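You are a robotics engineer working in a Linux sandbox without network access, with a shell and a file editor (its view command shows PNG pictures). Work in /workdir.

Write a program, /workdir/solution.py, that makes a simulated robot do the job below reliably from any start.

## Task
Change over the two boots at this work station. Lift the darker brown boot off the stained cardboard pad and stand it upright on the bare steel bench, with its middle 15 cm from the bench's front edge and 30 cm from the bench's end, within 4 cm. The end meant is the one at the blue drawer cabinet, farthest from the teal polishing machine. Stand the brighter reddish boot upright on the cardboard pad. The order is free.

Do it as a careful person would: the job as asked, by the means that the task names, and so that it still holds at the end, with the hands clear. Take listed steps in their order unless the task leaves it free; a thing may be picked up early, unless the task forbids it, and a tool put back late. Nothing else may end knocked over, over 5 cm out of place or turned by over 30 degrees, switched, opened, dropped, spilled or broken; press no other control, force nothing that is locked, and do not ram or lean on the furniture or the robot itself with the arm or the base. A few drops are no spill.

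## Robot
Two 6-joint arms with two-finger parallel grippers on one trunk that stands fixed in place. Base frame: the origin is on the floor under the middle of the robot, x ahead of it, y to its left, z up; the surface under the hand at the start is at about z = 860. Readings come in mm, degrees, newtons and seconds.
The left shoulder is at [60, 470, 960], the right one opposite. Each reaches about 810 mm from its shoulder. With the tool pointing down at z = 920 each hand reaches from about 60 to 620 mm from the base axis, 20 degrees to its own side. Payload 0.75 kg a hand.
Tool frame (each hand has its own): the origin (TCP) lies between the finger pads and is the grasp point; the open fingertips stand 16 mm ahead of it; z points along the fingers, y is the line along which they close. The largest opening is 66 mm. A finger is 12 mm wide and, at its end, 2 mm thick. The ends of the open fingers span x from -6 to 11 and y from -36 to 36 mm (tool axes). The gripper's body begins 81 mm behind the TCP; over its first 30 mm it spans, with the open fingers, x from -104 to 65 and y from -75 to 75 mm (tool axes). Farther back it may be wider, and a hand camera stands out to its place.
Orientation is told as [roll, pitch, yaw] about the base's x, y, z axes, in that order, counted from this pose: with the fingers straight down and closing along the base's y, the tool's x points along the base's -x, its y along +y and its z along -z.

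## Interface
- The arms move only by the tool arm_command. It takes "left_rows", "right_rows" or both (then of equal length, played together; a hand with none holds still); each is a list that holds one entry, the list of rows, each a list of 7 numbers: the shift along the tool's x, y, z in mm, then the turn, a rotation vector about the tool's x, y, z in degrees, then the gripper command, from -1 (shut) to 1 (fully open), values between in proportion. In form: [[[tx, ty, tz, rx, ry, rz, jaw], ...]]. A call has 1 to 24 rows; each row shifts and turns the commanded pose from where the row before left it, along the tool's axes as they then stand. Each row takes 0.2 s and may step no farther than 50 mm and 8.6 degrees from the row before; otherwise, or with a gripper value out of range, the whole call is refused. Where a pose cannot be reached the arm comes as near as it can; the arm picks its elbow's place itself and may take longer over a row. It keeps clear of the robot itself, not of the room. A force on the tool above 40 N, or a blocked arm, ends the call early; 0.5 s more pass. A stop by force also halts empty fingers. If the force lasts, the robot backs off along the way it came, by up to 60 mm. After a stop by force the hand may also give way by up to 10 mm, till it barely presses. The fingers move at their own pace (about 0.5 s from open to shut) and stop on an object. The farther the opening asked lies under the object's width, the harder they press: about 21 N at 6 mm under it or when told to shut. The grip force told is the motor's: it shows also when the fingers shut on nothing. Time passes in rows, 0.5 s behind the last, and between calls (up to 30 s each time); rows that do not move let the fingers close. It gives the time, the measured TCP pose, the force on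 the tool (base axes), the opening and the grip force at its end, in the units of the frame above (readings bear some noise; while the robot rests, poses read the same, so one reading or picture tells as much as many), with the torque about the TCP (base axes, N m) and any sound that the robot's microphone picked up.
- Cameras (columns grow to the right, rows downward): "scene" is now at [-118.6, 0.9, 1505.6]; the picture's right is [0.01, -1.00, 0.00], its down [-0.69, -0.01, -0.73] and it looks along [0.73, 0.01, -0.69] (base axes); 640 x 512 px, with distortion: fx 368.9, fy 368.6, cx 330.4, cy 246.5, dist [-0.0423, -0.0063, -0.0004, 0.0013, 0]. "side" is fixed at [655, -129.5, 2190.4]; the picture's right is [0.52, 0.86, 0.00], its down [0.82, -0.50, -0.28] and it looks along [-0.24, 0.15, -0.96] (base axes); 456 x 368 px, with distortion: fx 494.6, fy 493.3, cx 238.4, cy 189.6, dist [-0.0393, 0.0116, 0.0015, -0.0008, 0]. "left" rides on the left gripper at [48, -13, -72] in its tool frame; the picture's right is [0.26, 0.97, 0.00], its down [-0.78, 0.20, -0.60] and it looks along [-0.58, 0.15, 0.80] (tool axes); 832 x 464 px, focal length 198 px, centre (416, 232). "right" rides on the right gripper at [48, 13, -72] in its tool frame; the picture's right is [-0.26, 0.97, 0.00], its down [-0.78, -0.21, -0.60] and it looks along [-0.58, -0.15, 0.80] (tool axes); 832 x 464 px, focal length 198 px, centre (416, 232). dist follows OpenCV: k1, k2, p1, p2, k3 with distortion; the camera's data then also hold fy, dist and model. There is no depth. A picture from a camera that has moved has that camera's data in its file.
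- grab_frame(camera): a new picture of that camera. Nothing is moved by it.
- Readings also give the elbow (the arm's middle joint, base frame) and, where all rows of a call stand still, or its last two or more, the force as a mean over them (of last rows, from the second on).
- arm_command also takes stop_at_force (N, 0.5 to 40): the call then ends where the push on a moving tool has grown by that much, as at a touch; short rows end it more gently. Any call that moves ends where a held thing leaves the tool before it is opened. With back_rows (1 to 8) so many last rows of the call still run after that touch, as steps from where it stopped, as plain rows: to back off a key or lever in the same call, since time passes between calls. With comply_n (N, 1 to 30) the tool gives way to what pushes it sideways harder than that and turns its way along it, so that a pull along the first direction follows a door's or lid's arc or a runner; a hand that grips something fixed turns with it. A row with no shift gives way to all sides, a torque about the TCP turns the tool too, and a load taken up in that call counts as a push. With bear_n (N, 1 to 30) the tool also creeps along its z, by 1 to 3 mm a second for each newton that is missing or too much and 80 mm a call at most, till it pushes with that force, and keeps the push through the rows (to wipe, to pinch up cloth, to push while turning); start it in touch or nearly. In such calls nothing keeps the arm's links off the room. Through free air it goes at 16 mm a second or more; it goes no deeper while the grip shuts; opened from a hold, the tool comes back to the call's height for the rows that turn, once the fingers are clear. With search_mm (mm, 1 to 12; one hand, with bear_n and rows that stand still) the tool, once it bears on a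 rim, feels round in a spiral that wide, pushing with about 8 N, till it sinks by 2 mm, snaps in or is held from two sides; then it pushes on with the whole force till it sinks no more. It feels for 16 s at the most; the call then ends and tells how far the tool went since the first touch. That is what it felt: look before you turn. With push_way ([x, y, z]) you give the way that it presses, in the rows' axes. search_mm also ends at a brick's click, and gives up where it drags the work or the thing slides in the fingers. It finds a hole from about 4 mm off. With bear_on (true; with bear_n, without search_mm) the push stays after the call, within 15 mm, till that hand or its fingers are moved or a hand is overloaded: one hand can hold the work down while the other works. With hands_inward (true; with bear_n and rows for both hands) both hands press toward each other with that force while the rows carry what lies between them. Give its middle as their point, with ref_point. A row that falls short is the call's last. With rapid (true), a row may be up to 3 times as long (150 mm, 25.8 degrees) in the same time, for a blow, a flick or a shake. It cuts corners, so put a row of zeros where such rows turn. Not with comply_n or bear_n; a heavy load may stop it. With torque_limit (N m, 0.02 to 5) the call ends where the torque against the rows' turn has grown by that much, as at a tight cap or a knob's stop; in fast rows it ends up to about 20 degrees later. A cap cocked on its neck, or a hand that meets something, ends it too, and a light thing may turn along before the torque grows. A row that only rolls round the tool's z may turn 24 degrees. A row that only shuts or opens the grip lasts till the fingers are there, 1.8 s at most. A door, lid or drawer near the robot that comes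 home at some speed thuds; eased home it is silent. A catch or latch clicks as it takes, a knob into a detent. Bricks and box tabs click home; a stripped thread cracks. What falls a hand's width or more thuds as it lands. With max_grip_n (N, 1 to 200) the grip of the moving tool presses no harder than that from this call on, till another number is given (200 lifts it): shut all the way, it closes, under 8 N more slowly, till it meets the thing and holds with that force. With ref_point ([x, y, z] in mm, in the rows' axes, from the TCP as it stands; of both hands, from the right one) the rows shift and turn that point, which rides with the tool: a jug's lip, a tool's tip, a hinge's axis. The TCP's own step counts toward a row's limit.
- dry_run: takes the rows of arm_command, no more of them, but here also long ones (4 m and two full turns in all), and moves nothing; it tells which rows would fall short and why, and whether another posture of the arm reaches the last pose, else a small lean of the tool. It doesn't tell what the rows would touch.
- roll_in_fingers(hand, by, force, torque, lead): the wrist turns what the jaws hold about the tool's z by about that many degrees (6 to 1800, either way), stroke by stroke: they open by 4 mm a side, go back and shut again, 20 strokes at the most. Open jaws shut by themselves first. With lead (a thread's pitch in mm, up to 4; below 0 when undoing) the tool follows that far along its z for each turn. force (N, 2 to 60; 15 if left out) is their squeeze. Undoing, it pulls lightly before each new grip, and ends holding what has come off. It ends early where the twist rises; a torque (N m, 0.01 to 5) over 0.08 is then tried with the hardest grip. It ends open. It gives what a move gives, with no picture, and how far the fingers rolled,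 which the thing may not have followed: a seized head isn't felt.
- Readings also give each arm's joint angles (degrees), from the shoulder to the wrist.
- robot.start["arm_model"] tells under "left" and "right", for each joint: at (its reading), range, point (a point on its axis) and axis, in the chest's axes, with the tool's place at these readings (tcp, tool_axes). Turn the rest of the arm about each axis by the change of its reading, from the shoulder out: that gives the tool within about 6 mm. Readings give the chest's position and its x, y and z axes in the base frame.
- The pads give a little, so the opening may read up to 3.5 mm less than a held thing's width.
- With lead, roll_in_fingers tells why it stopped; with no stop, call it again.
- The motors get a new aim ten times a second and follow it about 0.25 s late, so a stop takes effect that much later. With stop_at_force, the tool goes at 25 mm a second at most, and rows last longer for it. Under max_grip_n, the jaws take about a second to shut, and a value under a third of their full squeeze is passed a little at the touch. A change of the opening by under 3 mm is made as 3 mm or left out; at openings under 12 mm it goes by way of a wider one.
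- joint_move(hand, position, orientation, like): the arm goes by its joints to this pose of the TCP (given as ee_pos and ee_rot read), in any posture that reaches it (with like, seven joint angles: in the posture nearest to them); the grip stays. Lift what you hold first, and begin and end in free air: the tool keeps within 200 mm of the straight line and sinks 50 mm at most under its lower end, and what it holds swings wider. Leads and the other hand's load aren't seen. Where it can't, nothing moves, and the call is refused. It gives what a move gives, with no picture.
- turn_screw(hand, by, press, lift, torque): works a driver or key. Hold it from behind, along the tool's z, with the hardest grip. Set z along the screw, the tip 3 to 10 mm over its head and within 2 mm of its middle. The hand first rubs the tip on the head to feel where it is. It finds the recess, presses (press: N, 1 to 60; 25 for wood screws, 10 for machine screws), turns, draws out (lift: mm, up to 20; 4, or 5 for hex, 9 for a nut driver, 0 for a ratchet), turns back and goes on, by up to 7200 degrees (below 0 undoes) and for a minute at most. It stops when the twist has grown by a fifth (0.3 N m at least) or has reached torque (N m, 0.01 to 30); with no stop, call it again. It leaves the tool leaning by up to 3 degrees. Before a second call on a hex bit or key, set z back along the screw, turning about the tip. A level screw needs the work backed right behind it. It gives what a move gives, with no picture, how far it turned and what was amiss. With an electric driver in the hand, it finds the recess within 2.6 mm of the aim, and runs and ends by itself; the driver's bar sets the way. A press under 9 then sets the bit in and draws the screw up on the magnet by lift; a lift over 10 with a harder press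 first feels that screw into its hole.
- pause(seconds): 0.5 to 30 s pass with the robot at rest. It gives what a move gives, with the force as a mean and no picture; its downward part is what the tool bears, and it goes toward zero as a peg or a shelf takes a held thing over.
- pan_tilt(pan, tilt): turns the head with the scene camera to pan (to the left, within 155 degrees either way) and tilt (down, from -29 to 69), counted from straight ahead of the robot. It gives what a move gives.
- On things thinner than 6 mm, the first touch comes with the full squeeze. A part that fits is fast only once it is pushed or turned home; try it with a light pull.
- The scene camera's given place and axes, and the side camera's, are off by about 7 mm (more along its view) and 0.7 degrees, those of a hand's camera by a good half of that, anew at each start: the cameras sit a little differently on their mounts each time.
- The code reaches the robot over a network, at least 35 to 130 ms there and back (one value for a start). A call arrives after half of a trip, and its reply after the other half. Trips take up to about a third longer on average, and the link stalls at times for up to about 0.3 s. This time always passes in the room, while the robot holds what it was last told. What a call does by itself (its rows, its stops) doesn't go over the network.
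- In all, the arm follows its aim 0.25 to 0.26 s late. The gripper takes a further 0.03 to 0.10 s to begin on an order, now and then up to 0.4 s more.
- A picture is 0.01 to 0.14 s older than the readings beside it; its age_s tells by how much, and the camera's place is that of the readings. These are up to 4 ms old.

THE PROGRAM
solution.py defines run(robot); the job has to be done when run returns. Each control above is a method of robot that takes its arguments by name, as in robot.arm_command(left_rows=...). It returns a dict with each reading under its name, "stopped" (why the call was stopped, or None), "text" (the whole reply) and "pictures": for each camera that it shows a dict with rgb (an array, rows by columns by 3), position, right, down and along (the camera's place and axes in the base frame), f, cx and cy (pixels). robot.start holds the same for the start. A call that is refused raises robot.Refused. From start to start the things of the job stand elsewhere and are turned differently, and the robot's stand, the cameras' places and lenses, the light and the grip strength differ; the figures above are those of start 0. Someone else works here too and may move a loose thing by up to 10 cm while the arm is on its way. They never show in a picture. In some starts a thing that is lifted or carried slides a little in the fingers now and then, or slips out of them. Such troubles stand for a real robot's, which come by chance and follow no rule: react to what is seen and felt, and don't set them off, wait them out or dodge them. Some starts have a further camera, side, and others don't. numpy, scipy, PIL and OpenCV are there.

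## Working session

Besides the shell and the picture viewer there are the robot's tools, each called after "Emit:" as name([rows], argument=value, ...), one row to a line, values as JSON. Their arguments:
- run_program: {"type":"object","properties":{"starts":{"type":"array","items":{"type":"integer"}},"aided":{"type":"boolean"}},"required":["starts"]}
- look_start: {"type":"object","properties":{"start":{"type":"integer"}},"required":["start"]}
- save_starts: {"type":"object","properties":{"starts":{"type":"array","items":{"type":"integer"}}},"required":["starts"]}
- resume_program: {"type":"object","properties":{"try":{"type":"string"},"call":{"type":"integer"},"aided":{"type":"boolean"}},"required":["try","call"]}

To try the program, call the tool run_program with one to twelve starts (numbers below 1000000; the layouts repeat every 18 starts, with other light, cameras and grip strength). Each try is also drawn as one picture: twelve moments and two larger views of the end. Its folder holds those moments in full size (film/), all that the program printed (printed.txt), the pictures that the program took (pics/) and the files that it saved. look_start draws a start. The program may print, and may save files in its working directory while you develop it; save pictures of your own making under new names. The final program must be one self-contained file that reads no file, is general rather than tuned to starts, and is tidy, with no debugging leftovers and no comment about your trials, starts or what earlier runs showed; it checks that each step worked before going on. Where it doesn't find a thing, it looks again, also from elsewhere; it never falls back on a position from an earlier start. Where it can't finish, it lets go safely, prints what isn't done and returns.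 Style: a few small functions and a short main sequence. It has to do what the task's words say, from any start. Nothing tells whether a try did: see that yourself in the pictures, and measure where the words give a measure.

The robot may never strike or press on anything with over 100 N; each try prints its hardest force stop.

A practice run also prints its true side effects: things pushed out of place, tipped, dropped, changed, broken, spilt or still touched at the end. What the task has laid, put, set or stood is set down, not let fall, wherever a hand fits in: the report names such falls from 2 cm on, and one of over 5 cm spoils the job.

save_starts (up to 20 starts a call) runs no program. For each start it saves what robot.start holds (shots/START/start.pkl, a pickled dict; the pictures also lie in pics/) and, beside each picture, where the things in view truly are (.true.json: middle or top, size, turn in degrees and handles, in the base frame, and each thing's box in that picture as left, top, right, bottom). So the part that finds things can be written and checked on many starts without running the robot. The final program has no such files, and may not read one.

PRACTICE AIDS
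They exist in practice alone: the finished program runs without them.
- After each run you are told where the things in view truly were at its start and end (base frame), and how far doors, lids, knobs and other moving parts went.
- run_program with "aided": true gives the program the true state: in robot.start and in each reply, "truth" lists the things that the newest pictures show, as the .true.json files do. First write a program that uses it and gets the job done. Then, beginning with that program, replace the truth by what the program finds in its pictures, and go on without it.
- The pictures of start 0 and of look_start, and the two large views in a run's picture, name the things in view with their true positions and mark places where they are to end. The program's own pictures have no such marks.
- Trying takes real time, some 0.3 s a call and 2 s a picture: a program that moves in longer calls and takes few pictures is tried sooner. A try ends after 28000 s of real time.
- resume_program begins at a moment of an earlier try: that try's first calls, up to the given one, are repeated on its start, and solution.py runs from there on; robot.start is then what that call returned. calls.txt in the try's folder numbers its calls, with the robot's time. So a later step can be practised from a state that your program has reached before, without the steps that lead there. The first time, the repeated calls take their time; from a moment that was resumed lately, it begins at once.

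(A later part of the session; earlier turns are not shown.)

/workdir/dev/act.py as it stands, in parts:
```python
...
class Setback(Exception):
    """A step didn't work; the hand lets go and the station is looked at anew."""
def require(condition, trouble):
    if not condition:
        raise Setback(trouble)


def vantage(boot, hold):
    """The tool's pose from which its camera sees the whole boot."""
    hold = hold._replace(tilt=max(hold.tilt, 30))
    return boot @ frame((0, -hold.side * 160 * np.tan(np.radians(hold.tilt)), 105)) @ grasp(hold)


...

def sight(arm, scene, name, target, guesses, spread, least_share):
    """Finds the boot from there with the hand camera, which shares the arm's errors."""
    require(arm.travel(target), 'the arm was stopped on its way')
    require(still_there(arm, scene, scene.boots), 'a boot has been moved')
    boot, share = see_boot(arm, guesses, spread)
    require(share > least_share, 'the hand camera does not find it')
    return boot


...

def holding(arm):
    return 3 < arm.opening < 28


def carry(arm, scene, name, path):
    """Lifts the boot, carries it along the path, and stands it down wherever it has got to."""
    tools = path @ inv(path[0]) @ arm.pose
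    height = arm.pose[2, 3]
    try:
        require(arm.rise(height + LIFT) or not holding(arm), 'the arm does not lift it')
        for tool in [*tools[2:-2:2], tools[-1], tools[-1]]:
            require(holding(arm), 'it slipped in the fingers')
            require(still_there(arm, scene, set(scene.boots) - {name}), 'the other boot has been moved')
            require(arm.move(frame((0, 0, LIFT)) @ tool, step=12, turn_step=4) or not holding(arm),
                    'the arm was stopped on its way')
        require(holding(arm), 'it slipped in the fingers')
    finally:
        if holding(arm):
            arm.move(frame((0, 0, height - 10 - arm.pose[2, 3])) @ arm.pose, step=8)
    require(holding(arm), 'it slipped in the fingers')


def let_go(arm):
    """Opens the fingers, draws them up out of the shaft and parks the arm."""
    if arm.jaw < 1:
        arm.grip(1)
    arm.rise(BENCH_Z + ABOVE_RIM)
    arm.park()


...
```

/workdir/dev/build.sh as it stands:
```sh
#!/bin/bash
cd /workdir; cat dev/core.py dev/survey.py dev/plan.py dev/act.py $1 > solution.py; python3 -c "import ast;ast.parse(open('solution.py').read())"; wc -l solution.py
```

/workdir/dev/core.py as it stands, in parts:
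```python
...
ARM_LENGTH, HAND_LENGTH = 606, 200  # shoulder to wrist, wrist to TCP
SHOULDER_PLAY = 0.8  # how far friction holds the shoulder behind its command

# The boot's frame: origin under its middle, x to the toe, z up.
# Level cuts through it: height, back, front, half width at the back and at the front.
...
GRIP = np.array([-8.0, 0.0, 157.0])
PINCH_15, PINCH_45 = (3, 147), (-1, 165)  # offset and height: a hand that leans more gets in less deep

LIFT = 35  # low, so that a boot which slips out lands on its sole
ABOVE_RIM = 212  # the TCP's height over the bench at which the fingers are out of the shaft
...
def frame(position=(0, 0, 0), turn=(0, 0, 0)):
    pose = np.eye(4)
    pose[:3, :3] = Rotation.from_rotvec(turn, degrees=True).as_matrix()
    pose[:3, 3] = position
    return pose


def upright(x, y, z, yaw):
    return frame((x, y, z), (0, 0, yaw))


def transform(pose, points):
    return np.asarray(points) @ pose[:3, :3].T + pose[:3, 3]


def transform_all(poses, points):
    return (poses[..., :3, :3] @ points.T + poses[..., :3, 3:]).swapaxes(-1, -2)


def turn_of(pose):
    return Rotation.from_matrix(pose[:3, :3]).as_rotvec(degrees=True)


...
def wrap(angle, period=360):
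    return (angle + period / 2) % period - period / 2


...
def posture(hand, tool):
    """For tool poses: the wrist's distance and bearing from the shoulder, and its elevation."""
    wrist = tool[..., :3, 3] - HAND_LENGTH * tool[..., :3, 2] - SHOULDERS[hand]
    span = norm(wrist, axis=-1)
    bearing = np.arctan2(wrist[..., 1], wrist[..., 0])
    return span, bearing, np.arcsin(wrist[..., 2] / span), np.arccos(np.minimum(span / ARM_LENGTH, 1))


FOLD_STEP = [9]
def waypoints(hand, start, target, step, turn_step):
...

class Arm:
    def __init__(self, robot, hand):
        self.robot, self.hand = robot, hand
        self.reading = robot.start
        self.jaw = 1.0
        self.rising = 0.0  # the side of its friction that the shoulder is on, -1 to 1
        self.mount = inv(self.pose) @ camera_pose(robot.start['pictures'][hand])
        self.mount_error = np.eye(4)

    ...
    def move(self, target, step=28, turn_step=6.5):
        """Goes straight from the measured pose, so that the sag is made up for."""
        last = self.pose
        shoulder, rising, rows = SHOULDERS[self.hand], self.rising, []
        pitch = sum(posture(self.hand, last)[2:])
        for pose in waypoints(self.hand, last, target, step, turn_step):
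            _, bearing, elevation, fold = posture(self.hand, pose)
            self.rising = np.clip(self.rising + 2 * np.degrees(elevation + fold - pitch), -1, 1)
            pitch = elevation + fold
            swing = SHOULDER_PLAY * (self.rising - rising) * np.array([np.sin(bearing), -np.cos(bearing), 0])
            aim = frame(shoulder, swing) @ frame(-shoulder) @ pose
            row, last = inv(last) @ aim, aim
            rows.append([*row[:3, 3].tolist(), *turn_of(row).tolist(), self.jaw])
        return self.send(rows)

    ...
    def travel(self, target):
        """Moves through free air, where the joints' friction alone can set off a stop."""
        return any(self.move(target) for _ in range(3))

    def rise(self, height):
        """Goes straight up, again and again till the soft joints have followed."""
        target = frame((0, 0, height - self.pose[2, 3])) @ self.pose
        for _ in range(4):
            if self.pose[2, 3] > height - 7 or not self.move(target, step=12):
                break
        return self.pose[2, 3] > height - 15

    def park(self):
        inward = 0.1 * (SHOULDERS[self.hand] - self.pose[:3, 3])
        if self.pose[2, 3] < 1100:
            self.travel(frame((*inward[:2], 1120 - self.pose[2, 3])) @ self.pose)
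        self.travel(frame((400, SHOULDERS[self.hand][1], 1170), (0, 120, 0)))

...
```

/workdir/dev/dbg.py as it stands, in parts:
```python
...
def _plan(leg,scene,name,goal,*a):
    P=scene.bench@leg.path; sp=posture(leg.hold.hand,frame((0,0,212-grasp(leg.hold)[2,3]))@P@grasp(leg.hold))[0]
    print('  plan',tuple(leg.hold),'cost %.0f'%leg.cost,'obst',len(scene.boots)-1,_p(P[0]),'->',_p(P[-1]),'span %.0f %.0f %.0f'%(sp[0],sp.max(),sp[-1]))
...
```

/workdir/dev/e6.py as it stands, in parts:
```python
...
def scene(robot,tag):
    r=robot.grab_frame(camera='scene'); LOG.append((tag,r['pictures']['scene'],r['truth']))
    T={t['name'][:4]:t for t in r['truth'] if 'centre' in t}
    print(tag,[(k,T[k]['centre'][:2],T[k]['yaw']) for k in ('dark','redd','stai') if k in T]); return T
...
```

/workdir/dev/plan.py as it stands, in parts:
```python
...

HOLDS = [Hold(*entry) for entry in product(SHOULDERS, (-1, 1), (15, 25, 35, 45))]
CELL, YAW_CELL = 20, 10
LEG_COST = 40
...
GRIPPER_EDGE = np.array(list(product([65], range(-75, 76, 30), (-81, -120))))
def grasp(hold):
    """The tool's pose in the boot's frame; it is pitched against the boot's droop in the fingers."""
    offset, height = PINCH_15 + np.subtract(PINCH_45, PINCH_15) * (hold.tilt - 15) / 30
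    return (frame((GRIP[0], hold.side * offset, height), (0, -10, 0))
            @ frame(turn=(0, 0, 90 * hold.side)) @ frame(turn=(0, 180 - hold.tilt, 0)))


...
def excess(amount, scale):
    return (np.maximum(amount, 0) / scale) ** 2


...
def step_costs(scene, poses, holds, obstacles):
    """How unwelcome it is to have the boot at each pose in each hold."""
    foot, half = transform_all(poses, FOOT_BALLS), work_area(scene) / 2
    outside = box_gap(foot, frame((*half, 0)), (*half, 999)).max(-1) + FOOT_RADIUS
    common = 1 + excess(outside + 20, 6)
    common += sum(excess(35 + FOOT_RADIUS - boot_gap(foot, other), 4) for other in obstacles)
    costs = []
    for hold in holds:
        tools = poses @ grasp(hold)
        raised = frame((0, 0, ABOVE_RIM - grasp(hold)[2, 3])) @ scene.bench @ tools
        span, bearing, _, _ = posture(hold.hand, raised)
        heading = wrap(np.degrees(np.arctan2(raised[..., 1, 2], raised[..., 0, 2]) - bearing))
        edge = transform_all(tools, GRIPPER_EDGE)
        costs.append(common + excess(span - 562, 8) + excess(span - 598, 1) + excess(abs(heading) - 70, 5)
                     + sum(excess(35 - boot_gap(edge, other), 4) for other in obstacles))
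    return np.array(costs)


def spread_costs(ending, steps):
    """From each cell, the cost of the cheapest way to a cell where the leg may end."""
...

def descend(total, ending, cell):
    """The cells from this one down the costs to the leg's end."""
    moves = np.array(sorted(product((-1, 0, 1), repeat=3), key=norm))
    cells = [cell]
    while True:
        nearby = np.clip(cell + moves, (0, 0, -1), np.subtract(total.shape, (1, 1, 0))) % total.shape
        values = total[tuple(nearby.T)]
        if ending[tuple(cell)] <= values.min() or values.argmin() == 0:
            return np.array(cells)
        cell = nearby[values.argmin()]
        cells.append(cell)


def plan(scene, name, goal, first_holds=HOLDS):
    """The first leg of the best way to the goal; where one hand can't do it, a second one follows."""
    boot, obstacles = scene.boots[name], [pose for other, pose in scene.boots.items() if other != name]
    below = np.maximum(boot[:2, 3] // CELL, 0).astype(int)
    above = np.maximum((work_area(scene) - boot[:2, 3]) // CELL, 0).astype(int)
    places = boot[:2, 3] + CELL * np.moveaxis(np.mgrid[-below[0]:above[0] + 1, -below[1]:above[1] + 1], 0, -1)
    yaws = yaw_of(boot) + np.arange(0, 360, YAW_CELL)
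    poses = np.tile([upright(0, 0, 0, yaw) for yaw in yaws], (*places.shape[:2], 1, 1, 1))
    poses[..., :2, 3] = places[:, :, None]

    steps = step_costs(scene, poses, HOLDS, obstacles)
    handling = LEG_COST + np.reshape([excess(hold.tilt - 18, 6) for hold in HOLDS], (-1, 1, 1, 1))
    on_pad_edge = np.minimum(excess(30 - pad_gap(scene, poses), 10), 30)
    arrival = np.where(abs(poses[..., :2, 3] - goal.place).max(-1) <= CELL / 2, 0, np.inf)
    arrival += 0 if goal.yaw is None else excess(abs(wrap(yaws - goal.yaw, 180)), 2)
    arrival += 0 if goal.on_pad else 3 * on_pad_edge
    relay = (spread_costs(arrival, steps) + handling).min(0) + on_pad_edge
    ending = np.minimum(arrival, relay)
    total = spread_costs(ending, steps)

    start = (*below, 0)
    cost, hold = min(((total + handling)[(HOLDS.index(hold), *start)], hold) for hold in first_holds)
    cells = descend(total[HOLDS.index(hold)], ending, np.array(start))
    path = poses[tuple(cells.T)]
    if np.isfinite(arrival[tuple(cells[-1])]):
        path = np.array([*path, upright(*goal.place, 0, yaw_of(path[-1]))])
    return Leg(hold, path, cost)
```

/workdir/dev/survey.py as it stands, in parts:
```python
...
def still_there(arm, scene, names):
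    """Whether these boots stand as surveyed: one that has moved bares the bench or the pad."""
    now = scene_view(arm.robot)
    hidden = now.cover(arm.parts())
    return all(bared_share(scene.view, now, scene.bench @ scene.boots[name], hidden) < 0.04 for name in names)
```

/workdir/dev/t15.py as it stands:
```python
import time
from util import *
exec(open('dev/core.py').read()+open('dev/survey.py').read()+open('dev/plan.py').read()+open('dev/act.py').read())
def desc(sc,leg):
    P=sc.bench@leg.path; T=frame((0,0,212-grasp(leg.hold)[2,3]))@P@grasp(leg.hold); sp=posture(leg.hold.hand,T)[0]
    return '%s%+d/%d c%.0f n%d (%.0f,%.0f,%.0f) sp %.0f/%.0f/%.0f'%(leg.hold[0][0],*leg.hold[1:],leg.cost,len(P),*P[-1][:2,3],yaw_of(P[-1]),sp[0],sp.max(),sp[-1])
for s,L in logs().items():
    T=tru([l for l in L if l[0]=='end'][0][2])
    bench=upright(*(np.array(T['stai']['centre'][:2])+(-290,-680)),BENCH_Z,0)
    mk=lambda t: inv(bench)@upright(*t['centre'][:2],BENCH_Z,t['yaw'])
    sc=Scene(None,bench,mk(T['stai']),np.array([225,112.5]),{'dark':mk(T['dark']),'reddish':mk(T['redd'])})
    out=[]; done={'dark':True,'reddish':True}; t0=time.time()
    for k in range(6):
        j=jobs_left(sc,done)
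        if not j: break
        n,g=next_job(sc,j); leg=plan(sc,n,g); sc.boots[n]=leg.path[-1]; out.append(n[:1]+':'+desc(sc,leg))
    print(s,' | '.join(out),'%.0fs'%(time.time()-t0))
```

```bash
cd /workdir && python3 dev/dig.py '013_*' | cut -c1-230 | head -150
```

```text
== runs/013_start18
dark l-1/45 (580,188 y91) (437,-70 y11) 554 574 574 | w [12.2, 10.9] low 21,33,34,35,37,29,37,27,27,0 t 4 stops 0 pad 587 237
dark r1/25 (435,-67 y5) (443,-142 y-35) 550 550 506 | w [7.1, 5.4] low 16,18,29,32,32,0 t 7 stops 0 pad 587 237
redd l1/25 (345,251 y-93) (586,273 y-93) 396 554 554 | w [9.5, 5.4] low 1,15,16,14,13,13,12,10,10,1 t 13 stops 0 pad 595 222
== runs/013_start19
dark l-1/45 (635,181 y93) (498,-40 y13) 599 599 589 | w [12.5, 12.3] low 25,38,6,3 t 3 stops 1 pad 643 231 the arm was stopped on its way.
dark l-1/45 (630,176 y80) (452,-25 y70) 578 594 594 | w [] low  t  stops 0 pad 643 231 a boot has been moved.
redd l-1/25 (444,193 y90) (443,363 y90) 525 525 443 | w [8.6, 8.4] low 24,27,35,30,30,31,30,30,0 t 3 stops 0 pad 643 231
dark l-1/45 (627,177 y80) (429,35 y90) 574 577 577 | w [12.0, 11.8] low 21,29,31,42,40,38,40,42,36,36,0 t 2 stops 0 pad 643 240
dark r-1/45 (418,46 y79) (498,-128 y99) 606 606 487 | w [12.7, 12.2] low 19,30,2,0 t 2 stops 2 pad 643 240 the arm was stopped on its way.
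dark l-1/45 (433,36 y73) (433,16 y83) 543 580 580 | w [12.0, 11.8] low 17,27,33,45,35,0 t 2 stops 0 pad 643 240
dark r-1/45 (423,25 y74) (500,-129 y94) 602 602 492 | w [10.6, 9.7] low 31,0,-1 t 2 stops 1 pad 643 240 the arm was stopped on its way.
dark r-1/45 (429,23 y72) (501,-130 y92) 607 607 494 | w [11.4, 9.5] low 11,23,21,-1,-1 t 4 stops 2 pad 643 240 the arm was stopped on its way.
dark r-1/45 (444,33 y72) (506,-123 y92) 621 621 502 | w [11.0, 10.8] low 23,31,-2,0 t 2 stops 1 pad 643 240 the arm was stopped on its way.
dark l-1/45 (449,19 y67) (429,19 y87) 552 584 584 | w [12.2, 12.0] low 23,26,28,42,35,0 t 2 stops 0 pad 646 238
dark r-1/45 (417,26 y77) (498,-130 y97) 595 595 487 | w [12.0, 9.9] low 26,33,2,-1 t 3 stops 1 pad 646 238 the arm was stopped on its way.
dark r-1/45 (419,47 y77) (489,-107 y87) 613 613 508 | w [11.6, 9.9] low 29,0,-1 t 2 stops 3 pad 646 238 the arm was stopped on its way.
dark r-1/45 (433,22 y76) (499,-129 y86) 599 599 501 | w [10.3, 9.5] low 24,32,1,0 t 1 stops 2 pad 646 238 the arm was stopped on its way.
dark r-1/45 (445,28 y71) (507,-123 y91) 620 620 504 | w [] low  t  stops 1 pad 646 238 the fingers met something.
dark r-1/45 (445,28 y71) (507,-122 y91) 620 620 504 | w [] low  t  stops 2 pad 646 238 the fingers met something.
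dark r-1/45 (445,26 y71) (507,-125 y91) 618 618 502 | w [] low  t  stops 1 pad 646 238 the fingers met something.
dark r-1/45 (444,27 y71) (506,-124 y91) 619 619 502 | w [] low  t  stops 2 pad 646 238 the fingers met something.
dark r-1/45 (444,28 y71) (506,-123 y91) 619 619 503 | w [] low  t  stops 1 pad 646 238 the hand does not get to it.
dark r-1/45 (445,30 y71) (507,-122 y91) 622 622 505 | w [5.1, 4.9] low 0,0,0 t 0 stops 2 pad 646 238 the arm does not lift it.
dark l-1/45 (451,24 y66) (431,23 y86) 546 578 578 | w [] low  t  stops 0 pad 646 238 the hand does not get to it.
== runs/013_start20
dark l-1/45 (580,149 y93) (383,-35 y73) 580 581 581 | w [] low  t  stops 0 pad 590 180 a boot has been moved.
dark l-1/45 (582,125 y92) (384,2 y82) 596 596 572 | w [11.2, 11.2] low 29,38,6,4 t 2 stops 1 pad 593 181 the arm was stopped on its way.
dark l-1/45 (576,121 y79) (378,-3 y79) 571 571 567 | w [12.0, 0.0] low 28,35,30,4 t 1 stops 1 pad 593 184 it slipped in the fingers.
dark l-1/35 (511,75 y62) (453,-6 y2) 570 575 575 | w [8.8, 7.2] low 23,27,36,43,42,41,38,2 t 7 stops 0 pad 597 187
dark r1/35 (455,-14 y-10) (452,-192 y-10) 559 559 466 | w [11.2, 0.0] low 26,30,-1 t 2 stops 1 pad 597 187 it slipped in the fingers.
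dark r1/25 (461,-37 y-10) (454,-196 y-40) 578 578 486 | w [7.2, 6.4] low 26,38,27,34,34,31,30,-1 t 6 stops 0 pad 597 187
redd l-1/35 (376,334 y100) (600,218 y90) 394 582 582 | w [9.6, 9.2] low 20,27,29,26,26,27,26,26,28,2 t 4 stops 0 pad 599 189
== runs/013_start21
redd l-1/25 (381,199 y92) (394,320 y92) 490 490 431 | w [9.5, 7.9] low 11,23,24,22,20,21,0 t 8 stops 0 pad 590 180
dark l-1/45 (593,136 y92) (393,-4 y82) 596 596 579 | w [13.3, 7.4] low 5,17,4,-1 t 15 stops 1 pad 591 191 the arm was stopped on its way.
dark l-1/45 (617,142 y92) (377,2 y82) 609 609 570 | w [] low  t  stops 0 pad 589 193 the hand camera does not find it.
dark l-1/45 (616,145 y92) (376,5 y82) 605 605 565 | w [] low  t  stops 0 pad 588 198 the hand camera does not find it.
dark l-1/45 (627,148 y92) (387,-12 y82) 611 611 583 | w [] low  t  stops 0 pad 588 198 the hand camera does not find it.
dark l-1/45 (628,148 y92) (388,-12 y82) 612 612 584 | w [] low  t  stops 0 pad 588 198 the hand camera does not find it.
dark l-1/45 (618,147 y92) (379,-14 y82) 606 606 582 | w [] low  t  stops 0 pad 579 208 the hand does not get to it.
dark l-1/45 (606,150 y87) (386,10 y87) 586 586 576 | w [12.2, 11.5] low 25,31,19,4 t 2 stops 1 pad 579 214 the arm was stopped on its way.
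dark l-1/45 (601,140 y76) (381,0 y86) 570 580 580 | w [12.1, 11.5] low 22,28,37,41,39,43,31,38,35,0 t 3 stops 0 pad 579 225
dark r-1/25 (374,-11 y76) (453,-203 y86) 573 573 483 | w [8.5, 6.3] low 17,11,25,23,22,16,19,0 t 8 stops 0 pad 579 225
dark r-1/15 (469,-202 y85) (450,-200 y85) 521 521 510 | w [5.6, 4.3] low 21,25,32,32,-2 t 5 stops 0 pad 579 225
redd l-1/35 (406,318 y89) (582,266 y89) 403 551 545 | w [10.6, 7.9] low 13,23,23,23,21,24,24,23,3 t 10 stops 0 pad 579 225
== runs/013_start22
redd l-1/25 (408,231 y96) (447,363 y86) 489 489 442 | w [8.6, 8.3] low 20,27,31,27,28,29,28,0 t 3 stops 0 pad 640 230
dark l-1/45 (630,179 y92) (412,-3 y82) 595 595 584 | w [11.4, 11.4] low 25,32,17,4 t 1 stops 1 pad 643 233 the arm was stopped on its way.
dark l-1/45 (624,176 y81) (426,-26 y71) 576 586 586 | w [12.2, 12.0] low 25,34,34,39,44,36,39,37,-1 t 2 stops 0 pad 642 242
dark l-1/45 (429,-27 y59) (429,-7 y79) 565 587 587 | w [11.8, 11.4] low 15,27,39,35,0 t 3 stops 0 pad 643 241
dark r-1/45 (430,5 y70) (497,-147 y90) 597 597 484 | w [11.2, 10.8] low 26,-2,0 t 2 stops 1 pad 643 241 the arm was stopped on its way.
dark l-1/45 (431,-7 y66) (431,-7 y76) 563 582 582 | w [12.0, 9.0] low 20,30,35,25,-1 t 8 stops 0 pad 643 241
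dark r-1/45 (439,-6 y70) (497,-148 y80) 592 592 497 | w [11.3, 7.7] low 27,-3,-1 t 9 stops 1 pad 643 241 the arm was stopped on its way.
dark r-1/35 (458,-19 y72) (501,-149 y82) 597 597 519 | w [9.2, 8.6] low 27,-1,-1 t 4 stops 1 pad 647 238 the arm was stopped on its way.
dark r-1/35 (454,-26 y67) (501,-149 y77) 598 598 524 | w [8.8, 8.7] low 26,2,0 t 4 stops 1 pad 647 238 the arm was stopped on its way.
dark r-1/45 (449,-25 y62) (499,-149 y72) 598 598 511 | w [11.1, 7.7] low 25,32,-4,-3 t 10 stops 1 pad 648 238 the arm was stopped on its way.
dark r-1/45 (460,-31 y63) (491,-146 y73) 596 596 506 | w [9.9, 9.8] low 22,34,11,-1 t 2 stops 1 pad 652 241 the arm was stopped on its way.
dark r-1/45 (466,-34 y61) (494,-148 y71) 600 600 510 | w [10.1, 9.0] low 28,-3,-1 t 5 stops 1 pad 656 247 the arm was stopped on its way.
dark r-1/45 (475,-37 y60) (496,-149 y70) 605 605 513 | w [9.8, 0.0] low 0 t 1 stops 1 pad 658 248 it slipped in the fingers.
dark l-1/45 (474,-53 y56) (414,7 y86) 602 602 586 | w [11.8, 9.8] low 21,27,32,19,-1 t 4 stops 1 pad 661 253 the arm was stopped on its way.
dark l-1/45 (479,-55 y46) (418,4 y86) 593 593 589 | w [11.6, 10.3] low 17,32,2,0 t 1 stops 1 pad 666 259 the arm was stopped on its way.
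dark l-1/45 (481,-50 y38) (420,9 y88) 584 591 591 | w [10.5, 10.3] low 18,29,10,0 t 1 stops 1 pad 671 262 the arm was stopped on its way.
dark l-1/45 (483,-35 y32) (423,5 y82) 572 582 582 | w [10.0, 9.8] low 16,31,33,41,37,-1 t 3 stops 0 pad 676 264
dark r-1/45 (431,15 y74) (498,-147 y84) 597 597 492 | w [11.2, 2.9] low 0,0 t 1 stops 0 pad 676 264 it slipped in the fingers.
dark r-1/45 (431,22 y76) (497,-146 y86) 598 598 490 | w [11.3, 7.8] low 22,32,-3,-3 t 9 stops 1 pad 676 264 the arm was stopped on its way.
dark r-1/45 (449,15 y74) (497,-147 y84) 604 604 491 | w [10.1, 8.8] low 28,-3,-1 t 4 stops 2 pad 676 264 the arm was stopped on its way.
== runs/013_start24
dark l-1/45 (586,192 y94) (387,-10 y84) 561 586 586 | w [11.2, 11.2] low 25,36,33,39,38,38,45,36,28,0 t 2 stops 0 pad 590 232
dark r-1/15 (382,-40 y71) (457,-165 y61) 571 571 537 | w [4.8, 4.4] low 22,29,35,34,33,35,0 t 2 stops 0 pad 590 232
redd l-1/35 (381,298 y77) (594,286 y87) 385 551 543 | w [] low  t  stops 0 pad 590 232 a boot has been moved.
redd l-1/35 (406,206 y73) (591,275 y93) 442 553 553 | w [11.2, 10.8] low 21,32,39,34,33,34,34,34,3 t 2 stops 0 pad 599 228
== runs/013_start25
dark l-1/45 (631,177 y93) (430,-22 y73) 598 598 587 | w [10.4, 10.4] low 23,36,13,4 t 2 stops 1 pad 645 233 the arm was stopped on its way.
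dark l-1/45 (632,172 y79) (453,-28 y69) 580 595 595 | w [11.2, 10.4] low 21,33,33,36,37,37,46,38,-1 t 3 stops 0 pad 649 245
dark l-1/45 (453,-28 y60) (433,-28 y70) 579 588 588 | w [10.4, 10.4] low 17,35,36,35,-1 t 3 stops 0 pad 651 250
dark r-1/35 (445,-34 y64) (507,-156 y84) 593 593 517 | w [9.0, 6.5] low 34,32,0,32,28,27,0 t 9 stops 0 pad 651 250
redd l-1/45 (408,280 y102) (645,282 y92) 416 562 558 | w [12.2, 11.5] low 16,32,40,29,31,32,32,30,27,3 t 2 stops 0 pad 656 248
== runs/013_start27
redd l-1/35 (376,172 y110) (401,294 y90) 510 510 413 | w [] low  t  stops 0 pad 590 180 a boot has been moved.
redd l-1/35 (400,120 y108) (397,298 y88) 557 557 407 | w [10.9, 11.1] low 22,32,34,30,29,31,29,29,0 t 2 stops 0 pad 590 180
dark l-1/45 (583,121 y92) (385,-2 y82) 599 599 574 | w [11.3, 10.8] low 27,41,12,4 t 1 stops 1 pad 591 181 the arm was stopped on its way.
dark l-1/45 (576,115 y81) (378,-7 y81) 577 577 574 | w [11.5, 11.2] low 27,34,31,32,37,43,42,37,0 t 2 stops 0 pad 590 185
dark r-1/25 (388,-11 y70) (463,-220 y60) 586 586 497 | w [7.8, 7.0] low 24,21,30,30,30,29,27,0 t 5 stops 0 pad 590 185
redd l-1/35 (393,298 y79) (596,206 y89) 394 585 584 | w [9.1, 9.0] low 18,28,30,27,27,27,29,23,3 t 3 stops 0 pad 592 185
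== runs/013_start28
dark l-1/45 (576,174 y91) (434,-84 y21) 560 580 580 | w [12.2, 7.8] low 16,18,24,25,23,15,16,12,28,16,-3 t 12 stops 0 pad 589 235
dark r1/25 (500,-161 y24) (449,-147 y34) 568 568 547 | w [7.8, 5.2] low 0,0,0,0,0 t 1 stops 0 pad 589 235
redd l-1/35 (393,243 y87) (584,260 y87) 433 552 546 | w [10.7, 8.1] low 16,23,28,23,21,25,22,22,2 t 8 stops 0 pad 589 235
== runs/013_start30
dark l-1/45 (576,186 y92) (455,-54 y2) 555 581 581 | w [] low  t  stops 0 pad 590 230 a boot has been moved.
dark l-1/45 (584,177 y92) (442,-82 y22) 565 583 583 | w [10.8, 6.5] low 26,38,29,37,44,20,12,34,24,-4 t 12 stops 0 pad 589 234
dark r1/15 (453,-101 y11) (447,-141 y11) 566 566 541 | w [4.6, 4.4] low 21,35,31,33,0 t 1 stops 0 pad 589 234
redd l-1/25 (384,219 y76) (593,267 y86) 460 584 584 | w [7.8, 7.2] low 18,27,32,26,27,26,27,20,2 t 4 stops 0 pad 589 234
== runs/013_start32
dark l-1/45 (583,125 y92) (462,-74 y22) 596 596 586 | w [11.0, 10.3] low 26,33,10,4 t 1 stops 1 pad 593 183 the arm was stopped on its way.
dark l-1/45 (587,127 y84) (446,-72 y24) 583 588 576 | w [11.0, 11.0] low 23,35,29,36,52,38,13,2 t 3 stops 1 pad 595 190 the arm was stopped on its way.
dark l-1/45 (495,-44 y27) (454,-84 y17) 584 590 590 | w [11.7, 11.0] low 20,31,38,36,-2 t 3 stops 0 pad 599 188
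dark r1/25 (454,-82 y10) (442,-194 y-40) 557 557 480 | w [6.2, 6.2] low 27,30,34,33,33,-2 t 5 stops 0 pad 601 190
redd l-1/35 (393,192 y78) (602,216 y88) 451 581 581 | w [10.1, 9.9] low 16,29,33,27,29,27,28,26,3 t 3 stops 0 pad 602 191
== runs/013_start34
dark l-1/45 (580,178 y93) (460,-62 y3) 562 588 588 | w [11.5, 11.1] low 27,30,33,40,35,38,37,34,29,29,-1 t 2 stops 0 pad 589 232
dark r1/25 (463,-64 y-10) (455,-154 y-10) 563 563 509 | w [8.9, 0.0] low 13,17,24,32,0 t 4 stops 1 pad 589 232 it slipped in the fingers.
dark r1/15 (452,-131 y-10) (450,-157 y-20) 546 546 531 | w [5.9, 4.1] low 17,25,26,29,-1 t 8 stops 0 pad 589 232
redd l-1/35 (365,237 y81) (584,263 y91) 415 554 550 | w [11.1, 8.9] low 22,31,26,25,26,25,24,25,23,3 t 6 stops 0 pad 589 232
```

View /workdir/start0/pics/000_scene.png

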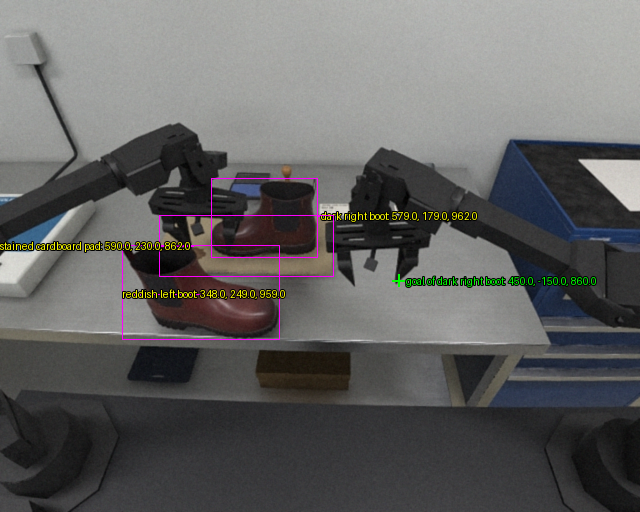

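```bash
cd /workdir && python3 dev/t23.py '012_*' '013_*' | cut -c1-120; cat dev/e7.py
```

```text
tilt 15
21 d r-1 tcp -9 3 148 r-2 sh0.5 w6 F25 push 0 tw 4 | t 3/5 sl 0
24 d r-1 tcp -9 3 147 r-0 sh0.6 w5 F31 push -1 tw 4 | t 1/1 sl 0
30 d r+1 tcp -8 3 147 r-1 sh0.6 w5 F20 push -1 tw 9 | t 1/0 sl 0
34 d r+1 tcp -8 5 149 r-0 sh0.6 w6 F32 push 0 tw 0 | t 3/3 sl 1
tilt 25
18 d r+1 tcp -9 1 148 r4 sh0.6 w7 F32 push 1 tw 3 | t 5/6 sl 1
18 r l+1 tcp -7 1 153 r-3 sh0.7 w10 F33 push 3 tw 7 | t 13/13 sl 2
19 r l-1 tcp -6 2 150 r3 sh0.6 w9 F30 push 2 tw 7 | t 1/3 sl 1
20 d r+1 tcp -8 2 152 r3 sh0.6 w7 F30 push 1 tw -2 | t 3/4 sl 3
21 r l-1 tcp -6 0 153 r3 sh0.5 w10 F25 push 4 tw 6 | t 5/8 sl 0
21 d r-1 tcp -7 2 150 r-2 sh0.6 w8 F25 push 0 tw 4 | t 8/8 sl 2
22 r l-1 tcp -8 2 153 r1 sh0.5 w9 F33 push 1 tw 7 | t 1/3 sl 1
27 d r-1 tcp -10 4 149 r1 sh0.6 w8 F27 push -2 tw 6 | t 4/4 sl 0
28 d r+1 tcp -12 2 155 r2 sh0.5 w8 F21 push -2 tw 1 | t 0/1 sl 32
30 r l-1 tcp -6 3 153 r4 sh0.7 w8 F20 push 1 tw 4 | t 1/3 sl 0
32 d r+1 tcp -8 2 152 r5 sh0.6 w6 F29 push 4 tw -3 | t 2/5 sl 0
34 d r+1 tcp -9 3 152 r1 sh0.6 w9 F32 push 0 tw 5 | t 4/3 sl 1
tilt 35
20 d l-1 tcp -7 1 159 r3 sh0.8 w9 F29 push 4 tw 11 | t 1/6 sl -1
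20 d r+1 tcp -4 0 157 r1 sh0.5 w11 F30 push 3 tw 4 | t 1/1 sl 1
20 r l-1 tcp -9 1 161 r4 sh0.6 w10 F30 push 3 tw 3 | t 1/3 sl 1
21 r l-1 tcp -7 -1 162 r2 sh0.8 w11 F25 push 4 tw 5 | t 7/9 sl 0
22 d r-1 tcp -8 0 156 r2 sh0.6 w9 F32 push -0 tw 8 | t 2/4 sl 0
22 d r-1 tcp -8 1 159 r2 sh0.6 w9 F33 push 1 tw 6 | t 2/4 sl 1
24 r l-1 tcp -8 -1 161 r-1 sh0.5 w11 F31 push 4 tw 6 | t 0/2 sl -0
25 d r-1 tcp -7 0 159 r3 sh0.6 w9 F33 push 3 tw 7 | t 1/8 sl 10
27 r l-1 tcp -7 5 157 r3 sh0.6 w11 F27 push 3 tw 7 | t 1/2 sl 3
27 r l-1 tcp -8 1 161 r4 sh0.6 w9 F27 push 3 tw 5 | t 1/2 sl 2
28 r l-1 tcp -8 1 158 r-1 sh0.7 w11 F21 push 4 tw 5 | t 6/6 sl 5
32 r l-1 tcp -12 1 161 r4 sh0.7 w10 F29 push -1 tw 6 | t 1/3 sl 0
34 r l-1 tcp -6 -1 158 r2 sh0.8 w11 F32 push 5 tw 5 | t 1/6 sl 1
tilt 45
18 d l-1 tcp -14 -4 168 r-3 sh0.5 w12 F34 push 6 tw 10 | t 0/1 sl 8
19 d l-1 tcp -6 2 163 r0 sh0.7 w12 F30 push 2 tw 10 | t 1/3 sl -0
19 d l-1 tcp -6 -0 166 r1 sh0.8 w12 F30 push 5 tw 10 | t 1/1 sl 1
19 d r-1 tcp -8 2 166 r-2 sh0.6 w13 F30 push 4 tw 10 | t 1/2 sl 2
19 d l-1 tcp -5 2 166 r0 sh0.6 w12 F30 push 3 tw 9 | t 2/1 sl 0
19 d r-1 tcp -10 -0 164 r-2 sh0.6 w11 F30 push 2 tw 7 | t 0/2 sl 1
19 d r-1 tcp -4 -2 167 r-2 sh0.7 w11 F30 push 7 tw 7 | t 2/3 sl 2
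19 d r-1 tcp -10 2 164 r-1 sh0.6 w11 F30 push 3 tw 7 | t 1/2 sl 1
19 d l-1 tcp -5 2 163 r0 sh0.7 w12 F30 push 1 tw 10 | t 1/2 sl 1
19 d r-1 tcp -8 1 167 r-2 sh0.5 w12 F30 push 5 tw 7 | t 1/3 sl 2
19 d r-1 tcp -8 1 163 r-1 sh0.6 w12 F30 push 4 tw 6 | t 1/2 sl 1
19 d r-1 tcp -8 -0 169 r-2 sh0.6 w10 F30 push 1 tw 8 | t 1/1 sl 2
19 d r-1 tcp -6 -1 175 r-3 sh0.3 w5 F30 push 20 tw 9 | t 0/0 sl 1
20 d l-1 tcp -7 3 163 r3 sh0.7 w11 F30 push 1 tw 11 | t 1/2 sl -0
20 d l-1 tcp -7 2 164 r3 sh0.6 w12 F30 push 3 tw 11 | t 1/0 sl 0
21 d l-1 tcp -8 -1 165 r-0 sh0.6 w13 F24 push 7 tw 9 | t 14/14 sl 1
21 d l-1 tcp -8 -2 168 r0 sh0.6 w12 F25 push 5 tw 9 | t 0/0 sl -0
21 d l-1 tcp -8 -3 169 r-0 sh0.6 w12 F25 push 6 tw 10 | t 0/0 sl 4
22 d l-1 tcp -8 -1 165 r-2 sh0.7 w11 F33 push 4 tw 10 | t 1/1 sl 0
22 d l-1 tcp -10 0 166 r1 sh0.7 w12 F33 push 4 tw 12 | t 1/1 sl 1
22 d l-1 tcp -9 -0 165 r-2 sh0.6 w12 F33 push 3 tw 8 | t 1/2 sl 0
22 d r-1 tcp -8 2 161 r2 sh0.5 w11 F33 push 2 tw 8 | t 1/2 sl 1
22 d l-1 tcp -6 1 166 r-1 sh0.7 w12 F33 push 3 tw 10 | t 1/8 sl 0
22 d r-1 tcp -8 2 162 r2 sh0.6 w11 F33 push 4 tw 7 | t 1/9 sl 3
22 d r-1 tcp -8 1 163 r2 sh0.5 w11 F33 push 3 tw 6 | t 1/10 sl 3
22 d r-1 tcp -8 1 164 r3 sh0.5 w10 F33 push 3 tw 5 | t 1/2 sl 1
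22 d r-1 tcp -5 -0 166 r3 sh0.5 w10 F32 push 5 tw 6 | t 1/5 sl 1
22 d l-1 tcp -10 -0 166 r1 sh0.7 w12 F33 push 1 tw 9 | t 1/4 sl 2
22 d l-1 tcp -8 -1 165 r-0 sh0.6 w12 F33 push 1 tw 8 | t 1/1 sl 0
22 d l-1 tcp -9 -1 167 r0 sh0.6 w10 F33 push 1 tw 11 | t 1/1 sl 1

import pickle
np.set_printoptions(precision=1, suppress=True, linewidth=220)
LOG=[]
def T(a): return {t['name'][:4]:t for t in a.reading['truth'] if 'centre' in t}.get('redd')
def cycle(robot,a,boot,home,side,tilt,dl,z):
    G=frame((0,side*dl,z-157))@grasp(Hold('left',side,tilt))
    at=lambda b: grasp_at(b,Hold('left',side,tilt))@inv(grasp(Hold('left',side,tilt)))@G
    a.move(over_rim(at(boot)))
    boot,sh=see_boot(a,[boot,frame((12,0,0))@boot,frame((-12,0,0))@boot],(8,8,6,2,2,4)); t0=T(a)
    if sh<0.35: print('LOST',sh); return None
    for k in range(3):
        tg=at(boot)
        if k==2: tg[2,3]=max(tg[2,3],a.pose[2,3])
        a.move(tg,step=12)
        boot,sh=see_boot(a,[boot],(3,3,3,.5,.5,.5))
        miss=transform(inv(boot),a.pose[:3,3])-G[:3,3]
        if (abs(miss)/(5,2,3)).max()<1: break
    t1=T(a); p1=a.pose; a.grip(-1); t2=T(a); w2=a.opening; p2=a.pose
    hold=inv(boot)@p1
    for n in range(4):
        a.move(frame((0,0,32))@p2,step=12)
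        if a.pose[2,3]>p2[2,3]+24: break
    t3=T(a); p3=a.pose
    dy=home[2]-t3['yaw']; goal=upright(home[0]-t3['centre'][0],home[1]-t3['centre'][1],0,0)@frame(p2[:3,3],(0,0,dy))@frame(-p2[:3,3])@p2
    a.move(frame((25,0,32))@goal,step=12,turn_step=4); a.move(frame((0,0,32))@goal,step=12,turn_step=4)
    r=robot.grab_frame(camera='left'); t4=T(a); w4=a.opening
    LOG.append(('held',tilt,side,r['pictures']['left'],t4,a.mount,a.mount_error,a.opening,hold,boot,t0))
    a.move(frame((0,0,-9))@goal,step=8); t5=T(a); p5=a.pose
    a.grip(1); t6=T(a); p6=a.pose
    a.move(frame((0,0,55))@goal,step=10); t7=T(a); p7=a.pose
    B=upright(0,0,0,t0['yaw'])[:3,:3]
    d=lambda u,v:(np.subtract(u['centre'],v['centre'])@B*[1,side,1]).round()
    ty=lambda u,v:-side*(u['yaw']-v['yaw'])
    print('CYC',tilt,dl,z,'| k',k,'miss',miss*[1,side,1],'push',d(t1,t0),'| shut w %.1f'%w2,'tw',ty(t2,t0),d(t2,t0),'| lift n',n,'tw',ty(t3,t0),'tilt',t3['tilt'],t4['tilt'],'w %.1f'%w4,'swing',((np.subtract(t3['centre'],t0['centre'])-(p3-p1)[:3,3])@B*[1,side,1]).round(),'low',t4['foot_top_z'][0]-860,
          '| down dz %.0f'%(p5[2,3]-p2[2,3]),'low',t5['foot_top_z'][0]-860,'tilt',t5['tilt'],'| open dz %.0f'%(p6[2,3]-p2[2,3]),'tilt',t6['tilt'],'| out dz %.0f'%(p7[2,3]-p2[2,3]),'tw',ty(t7,t5),d(t7,t5),'tilt',t7['tilt'])
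    return upright(*(np.array(t7['centre'][:2])+boot[:2,3]-t0['centre'][:2]),boot[2,3],t7['yaw']+yaw_of(boot)-t0['yaw'])
def run(robot):
    L,R=Arm(robot,'left'),Arm(robot,'right')
    L.park(); R.park(); L.calibrate(); robot.pan_tilt(pan=0,tilt=45); robot.grab_frame(camera='scene')
    combos=[(t,dl,z) for t in (25,35,45) for dl in (0,4,8) for z in (157,163)]+[(15,0,157),(15,3,157)]
    rng=np.random.default_rng(int(robot.start['pictures']['scene']['rgb'].sum())); rng.shuffle(combos)
    boot=None
    for c in combos[:9]:
        if boot is None:
            for _ in range(2):
                robot.grab_frame(camera='scene'); L.reading=robot.pause(seconds=.5); t=T(L); side=-1 if t['yaw']>0 else 1
                boot=upright(*t['centre'][:2],860,t['yaw']); L.move(vantage(boot,Hold('left',side,25)))
            if t['tilt']>10: break
            boot=sight(L,boot,Hold('left',side,25)); home=(400,260,-90*side)
        boot=cycle(robot,L,boot,home,side,*c)
    pickle.dump(LOG,open('log.pkl','wb'))
```

```bash
cd /workdir && mkdir -p dev/v2 && cp dev/{core,survey,plan,act}.py dev/v2/ && python3 - <<'EOF'
import re
p='dev/core.py'; s=open(p).read()
s=s.replace("""SHOULDER_PLAY = 0.8  # how far friction holds the shoulder behind its command
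""","""SHOULDER_PLAY = 0.8  # how far friction holds the shoulder behind its command
EASY_SPAN, MAX_SPAN = 578, 597  # with the elbow nearly straight, its friction reads as a large force
""")
s=s.replace("""PINCH_15, PINCH_45 = (3, 147), (-1, 165)  # offset and height: a hand that leans more gets in less deep
""","""# For each tilt of the hand: the TCP's place, and how far the closing fingers turn the boot.
# The pinch is less deep than the lift is high, so that a boot can't drag along unnoticed.
PINCHES = {25: ((-10, 1, 165), 0), 35: ((-11, 0, 165), 0), 45: ((-12, -1, 166), 10), 55: ((-13, -2, 171), 10)}
""")
a=s.index("FOLD_STEP = [9]"); b=s.index("class Arm:")
s=s[:a]+'''def drawn_in(hand, tool, limit):
    """The tool's pose, shifted level toward the shoulder till the arm spans no more than the limit."""
    span, bearing, elevation, _ = posture(hand, tool)
    beyond = span * np.cos(elevation) - np.sqrt(limit ** 2 - (span * np.sin(elevation)) ** 2)
    return frame(-max(beyond, 0) * np.array([np.cos(bearing), np.sin(bearing), 0])) @ tool


def waypoints(start, target, step, turn_step):
    shift, turn = target[:3, 3] - start[:3, 3], turn_of(inv(start) @ target)
    count = int(max(norm(shift) / step, norm(turn) / turn_step)) + 1
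    return [frame(share * shift) @ start @ frame(turn=share * turn) for share in np.arange(1, count + 1) / count]


'''+s[b:]
s=s.replace("""        for pose in waypoints(self.hand, last, target, step, turn_step):
""","""        for pose in waypoints(last, target, step, turn_step):
            pose = drawn_in(self.hand, pose, MAX_SPAN)
""")
s=s.replace('''    def rise(self, height):
        """Goes straight up, again and again till the soft joints have followed."""
        target = frame((0, 0, height - self.pose[2, 3])) @ self.pose
''','''    def eased(self, target, height):
        """The target at that height, drawn in where it would stretch an outstretched arm further."""
        limit = max(EASY_SPAN, posture(self.hand, self.pose)[0])
        return drawn_in(self.hand, at_height(target, height), limit)

    def rise(self, height):
        """Goes up, again and again till the soft joints have followed."""
        target = self.eased(self.pose, height)
''')
s=s.replace('''def transform(pose, points):''','''def at_height(pose, height):
    return frame((0, 0, height - pose[2, 3])) @ pose


def transform(pose, points):''',1)
s=s.replace("""            self.travel(frame((*inward[:2], 1120 - self.pose[2, 3])) @ self.pose)""","""            self.travel(at_height(frame(inward) @ self.pose, 1120))""")
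open(p,'w').write(s)

p='dev/plan.py'; s=open(p).read()
s=s.replace("(-1, 1), (15, 25, 35, 45))]","(-1, 1), PINCHES)]")
s=s.replace('''    offset, height = PINCH_15 + np.subtract(PINCH_45, PINCH_15) * (hold.tilt - 15) / 30
    return (frame((GRIP[0], hold.side * offset, height), (0, -10, 0))
            @ frame(turn=(0, 0, 90 * hold.side)) @ frame(turn=(0, 180 - hold.tilt, 0)))
''','''    return (frame(np.multiply(PINCHES[hold.tilt][0], (1, hold.side, 1)), (0, -10, 0))
            @ frame(turn=(0, 0, 90 * hold.side)) @ frame(turn=(0, 180 - hold.tilt, 0)))


def twist(hold):
    return hold.side * PINCHES[hold.tilt][1]
''')
s=s.replace('''        tools = poses @ grasp(hold)
        raised = frame((0, 0, ABOVE_RIM - grasp(hold)[2, 3])) @ scene.bench @ tools
        span, bearing, _, _ = posture(hold.hand, raised)
        heading = wrap(np.degrees(np.arctan2(raised[..., 1, 2], raised[..., 0, 2]) - bearing))
        edge = transform_all(tools, GRIPPER_EDGE)
        costs.append(common + excess(span - 562, 8) + excess(span - 598, 1) + excess(abs(heading) - 70, 5)
''','''        tools = poses @ upright(0, 0, 0, -twist(hold)) @ grasp(hold)
        edge, tools = transform_all(tools, GRIPPER_EDGE), scene.bench @ tools
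        span, bearing, _, _ = posture(hold.hand, tools)
        heading = wrap(np.degrees(np.arctan2(tools[..., 1, 2], tools[..., 0, 2]) - bearing))
        costs.append(common + excess(span - 546, 8) + excess(span - 590, 1) + excess(abs(heading) - 70, 5)
''')
s=s.replace('''    handling = LEG_COST + np.reshape([excess(hold.tilt - 18, 6) for hold in HOLDS], (-1, 1, 1, 1))
''','')
s=s.replace('''    relay = (spread_costs(arrival, steps) + handling).min(0) + on_pad_edge
''','''    relay = taking_costs(spread_costs(arrival, steps)).min(0) + on_pad_edge
''')
s=s.replace('''    start = (*below, 0)
    cost, hold = min(((total + handling)[(HOLDS.index(hold), *start)], hold) for hold in first_holds)
    cells = descend(total[HOLDS.index(hold)], ending, np.array(start))
''','''    cost, hold = min((taking_costs(total)[(HOLDS.index(hold), *below, 0)], hold) for hold in first_holds)
    cells = descend(total[HOLDS.index(hold)], ending, np.array([*below, twist(hold) // YAW_CELL]))
''')
s=s.replace('''def descend(total''','''def taking_costs(totals):
    """These costs for a boot that has yet to be taken up in each hold."""
    return np.array([np.roll(total, -twist(hold) // YAW_CELL, -1) + LEG_COST + excess(hold.tilt - 18, 5)
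                     for hold, total in zip(HOLDS, totals)])


def descend(total''')
open(p,'w').write(s)

p='dev/act.py'; s=open(p).read()
s=s.replace('''    hold = hold._replace(tilt=max(hold.tilt, 30))
    return boot @ frame((0, -hold.side * 160 * np.tan(np.radians(hold.tilt)), 105)) @ grasp(hold)
''','''    hold = hold._replace(tilt=min(max(hold.tilt, 35), 45))
    return boot @ frame((0, -hold.side * 160 * np.tan(np.radians(hold.tilt)), 100)) @ grasp(hold)
''')
s=s.replace("def sight(arm, scene, name, target,","def sight(arm, scene, target,").replace("sight(arm, scene, name, ","sight(arm, scene, ")
a=s.index("def holding(arm):"); b=s.index("def let_go(arm):")
s=s[:a]+'''def holding(arm):
    return 1.5 < arm.opening < 28


def carry(arm, scene, name, path):
    """Lifts the boot, carries it along the path, and stands it down wherever it has got to."""
    tools = path @ inv(path[0]) @ arm.pose
    height, firm = arm.pose[2, 3], 0.5 * arm.opening
    end = None
    try:
        for tool in [*tools[2:-2:2], tools[-1], tools[-1]]:
            for _ in range(4):
                lifted = arm.rise(height + LIFT)
                require(arm.opening > firm, 'it slipped in the fingers')
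                require(still_there(arm, scene, set(scene.boots) - {name}), 'the other boot has been moved')
                if lifted and arm.move(arm.eased(tool, height + LIFT), step=12, turn_step=4):
                    break
            else:
                raise Setback('the arm was stopped on its way')
            require(arm.opening > firm, 'it slipped in the fingers')
        end = tools[-1]
    finally:
        if holding(arm):
            arm.move(at_height(arm.pose if end is None else end, height - 10), step=8)
    require(holding(arm), 'it slipped in the fingers')


'''+s[b:]
open(p,'w').write(s)
for p in ('dev/dbg.py','dev/t15.py'):
    s=open(p).read()
    s=s.replace("frame((0,0,212-grasp(leg.hold)[2,3]))@P@grasp(leg.hold)","P@upright(0,0,0,-twist(leg.hold))@grasp(leg.hold)")
    open(p,'w').write(s)
EOF
python3 dev/t15.py
```

```text
18 d:l-1/45 c134 n13 (459,-61,-0) sp 540/561/561 | d:r+1/25 c47 n6 (450,-150,-0) sp 541/541/487 | r:l+1/25 c55 n12 (585,260,-93) sp 421/532/532 10s
19 d:l-1/55 c176 n1 (629,179,80) sp 549/549/549 | d:l-1/55 c176 n13 (509,-61,-0) sp 530/569/569 | d:r+1/35 c57 n6 (500,-150,-0) sp 553/553/504 | r:l-1/35 c73 n13 (635,260,90) sp 416/570/570 15s
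20 d:l-1/45 c186 n13 (459,-51,-0) sp 571/571/554 | d:r+1/25 c50 n9 (450,-200,-0) sp 547/547/464 | r:l-1/35 c68 n12 (585,210,92) sp 422/559/559 11s
21 r:l-1/25 c53 n6 (388,310,95) sp 464/464/405 | d:l-1/45 c162 n13 (379,9,80) sp 571/571/566 | d:r-1/25 c59 n12 (450,-200,110) sp 563/563/454 | r:l-1/35 c69 n12 (585,210,85) sp 377/550/548 11s
22 r:l-1/25 c67 n11 (438,360,87) sp 502/502/408 | d:l-1/55 c175 n13 (509,-61,-0) sp 549/569/569 | d:r+1/35 c57 n6 (500,-150,-0) sp 553/553/504 | r:l-1/35 c73 n12 (635,260,87) sp 374/568/566 10s
23 r:l-1/25 c48 n6 (388,310,92) sp 461/461/402 | d:l-1/45 c162 n12 (379,9,80) sp 571/571/566 | d:r-1/25 c59 n12 (450,-200,110) sp 563/563/454 | r:l-1/35 c67 n12 (585,210,92) sp 372/561/559 10s
24 d:l-1/45 c134 n13 (459,-61,-0) sp 540/561/561 | d:r+1/25 c47 n6 (450,-150,-0) sp 541/541/487 | r:l-1/25 c69 n13 (585,260,88) sp 393/567/561 10s
25 d:l-1/55 c179 n15 (509,-61,-0) sp 549/569/569 | d:r+1/35 c57 n6 (500,-150,-0) sp 553/553/504 | r:l-1/45 c94 n13 (635,260,93) sp 393/563/563 11s
26 r:l-1/25 c57 n8 (388,310,94) sp 474/474/404 | d:l-1/45 c162 n12 (379,9,80) sp 571/571/566 | d:r-1/25 c59 n12 (450,-200,110) sp 563/563/454 | r:l-1/35 c72 n12 (585,210,84) sp 375/549/547 9s
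27 r:l-1/25 c76 n10 (388,310,87) sp 525/525/396 | d:l-1/45 c162 n12 (379,9,80) sp 571/571/566 | d:r-1/25 c59 n12 (450,-200,110) sp 563/563/454 | r:l-1/35 c66 n12 (585,210,87) sp 365/553/551 11s
28 d:l-1/45 c145 n14 (459,-61,-0) sp 540/561/561 | d:r+1/25 c47 n6 (450,-150,-0) sp 541/541/487 | r:l-1/25 c53 n11 (585,260,88) sp 436/561/561 11s
29 d:l-1/45 c161 n11 (379,9,80) sp 571/571/566 | d:r-1/25 c58 n12 (450,-200,110) sp 563/563/454 | r:l-1/35 c68 n11 (585,210,89) sp 368/555/555 6s
30 d:l-1/45 c134 n13 (459,-61,-0) sp 540/561/561 | d:r+1/25 c47 n6 (450,-150,-0) sp 541/541/487 | r:l-1/25 c60 n12 (585,260,86) sp 409/560/559 12s
31 r:l-1/25 c62 n9 (388,310,92) sp 510/510/402 | d:l-1/45 c162 n12 (379,9,80) sp 571/571/566 | d:r-1/25 c59 n12 (450,-200,110) sp 563/563/454 | r:l-1/35 c67 n12 (585,210,92) sp 372/561/559 11s
32 d:l-1/55 c188 n16 (459,-111,-0) sp 546/572/572 | d:r+1/25 c47 n6 (450,-200,-0) sp 513/513/464 | r:l-1/35 c64 n12 (585,210,90) sp 425/556/556 12s
33 d:l-1/55 c191 n15 (459,-111,-0) sp 546/572/572 | d:r+1/25 c47 n6 (450,-200,-0) sp 513/513/464 | r:l-1/35 c71 n13 (585,210,89) sp 434/556/555 11s
34 d:l-1/45 c134 n13 (459,-61,-0) sp 540/561/561 | d:r+1/25 c47 n6 (450,-150,-0) sp 541/541/487 | r:l-1/25 c70 n13 (585,260,92) sp 417/566/566 11s
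35 d:l-1/45 c176 n12 (459,-51,-0) sp 571/571/554 | d:r+1/25 c50 n9 (450,-200,-0) sp 547/547/464 | r:l-1/35 c63 n11 (585,210,91) sp 401/558/558 11s
```

```bash
cd /workdir && python3 - <<'EOF'
p='dev/plan.py'; s=open(p).read()
s=s.replace("np.array([*below, twist(hold) // YAW_CELL]))","np.array([*below, twist(hold) % 360 // YAW_CELL]))")
open(p,'w').write(s)
EOF
dev/build.sh dev/dbg.py
```

```text
830 solution.py
```

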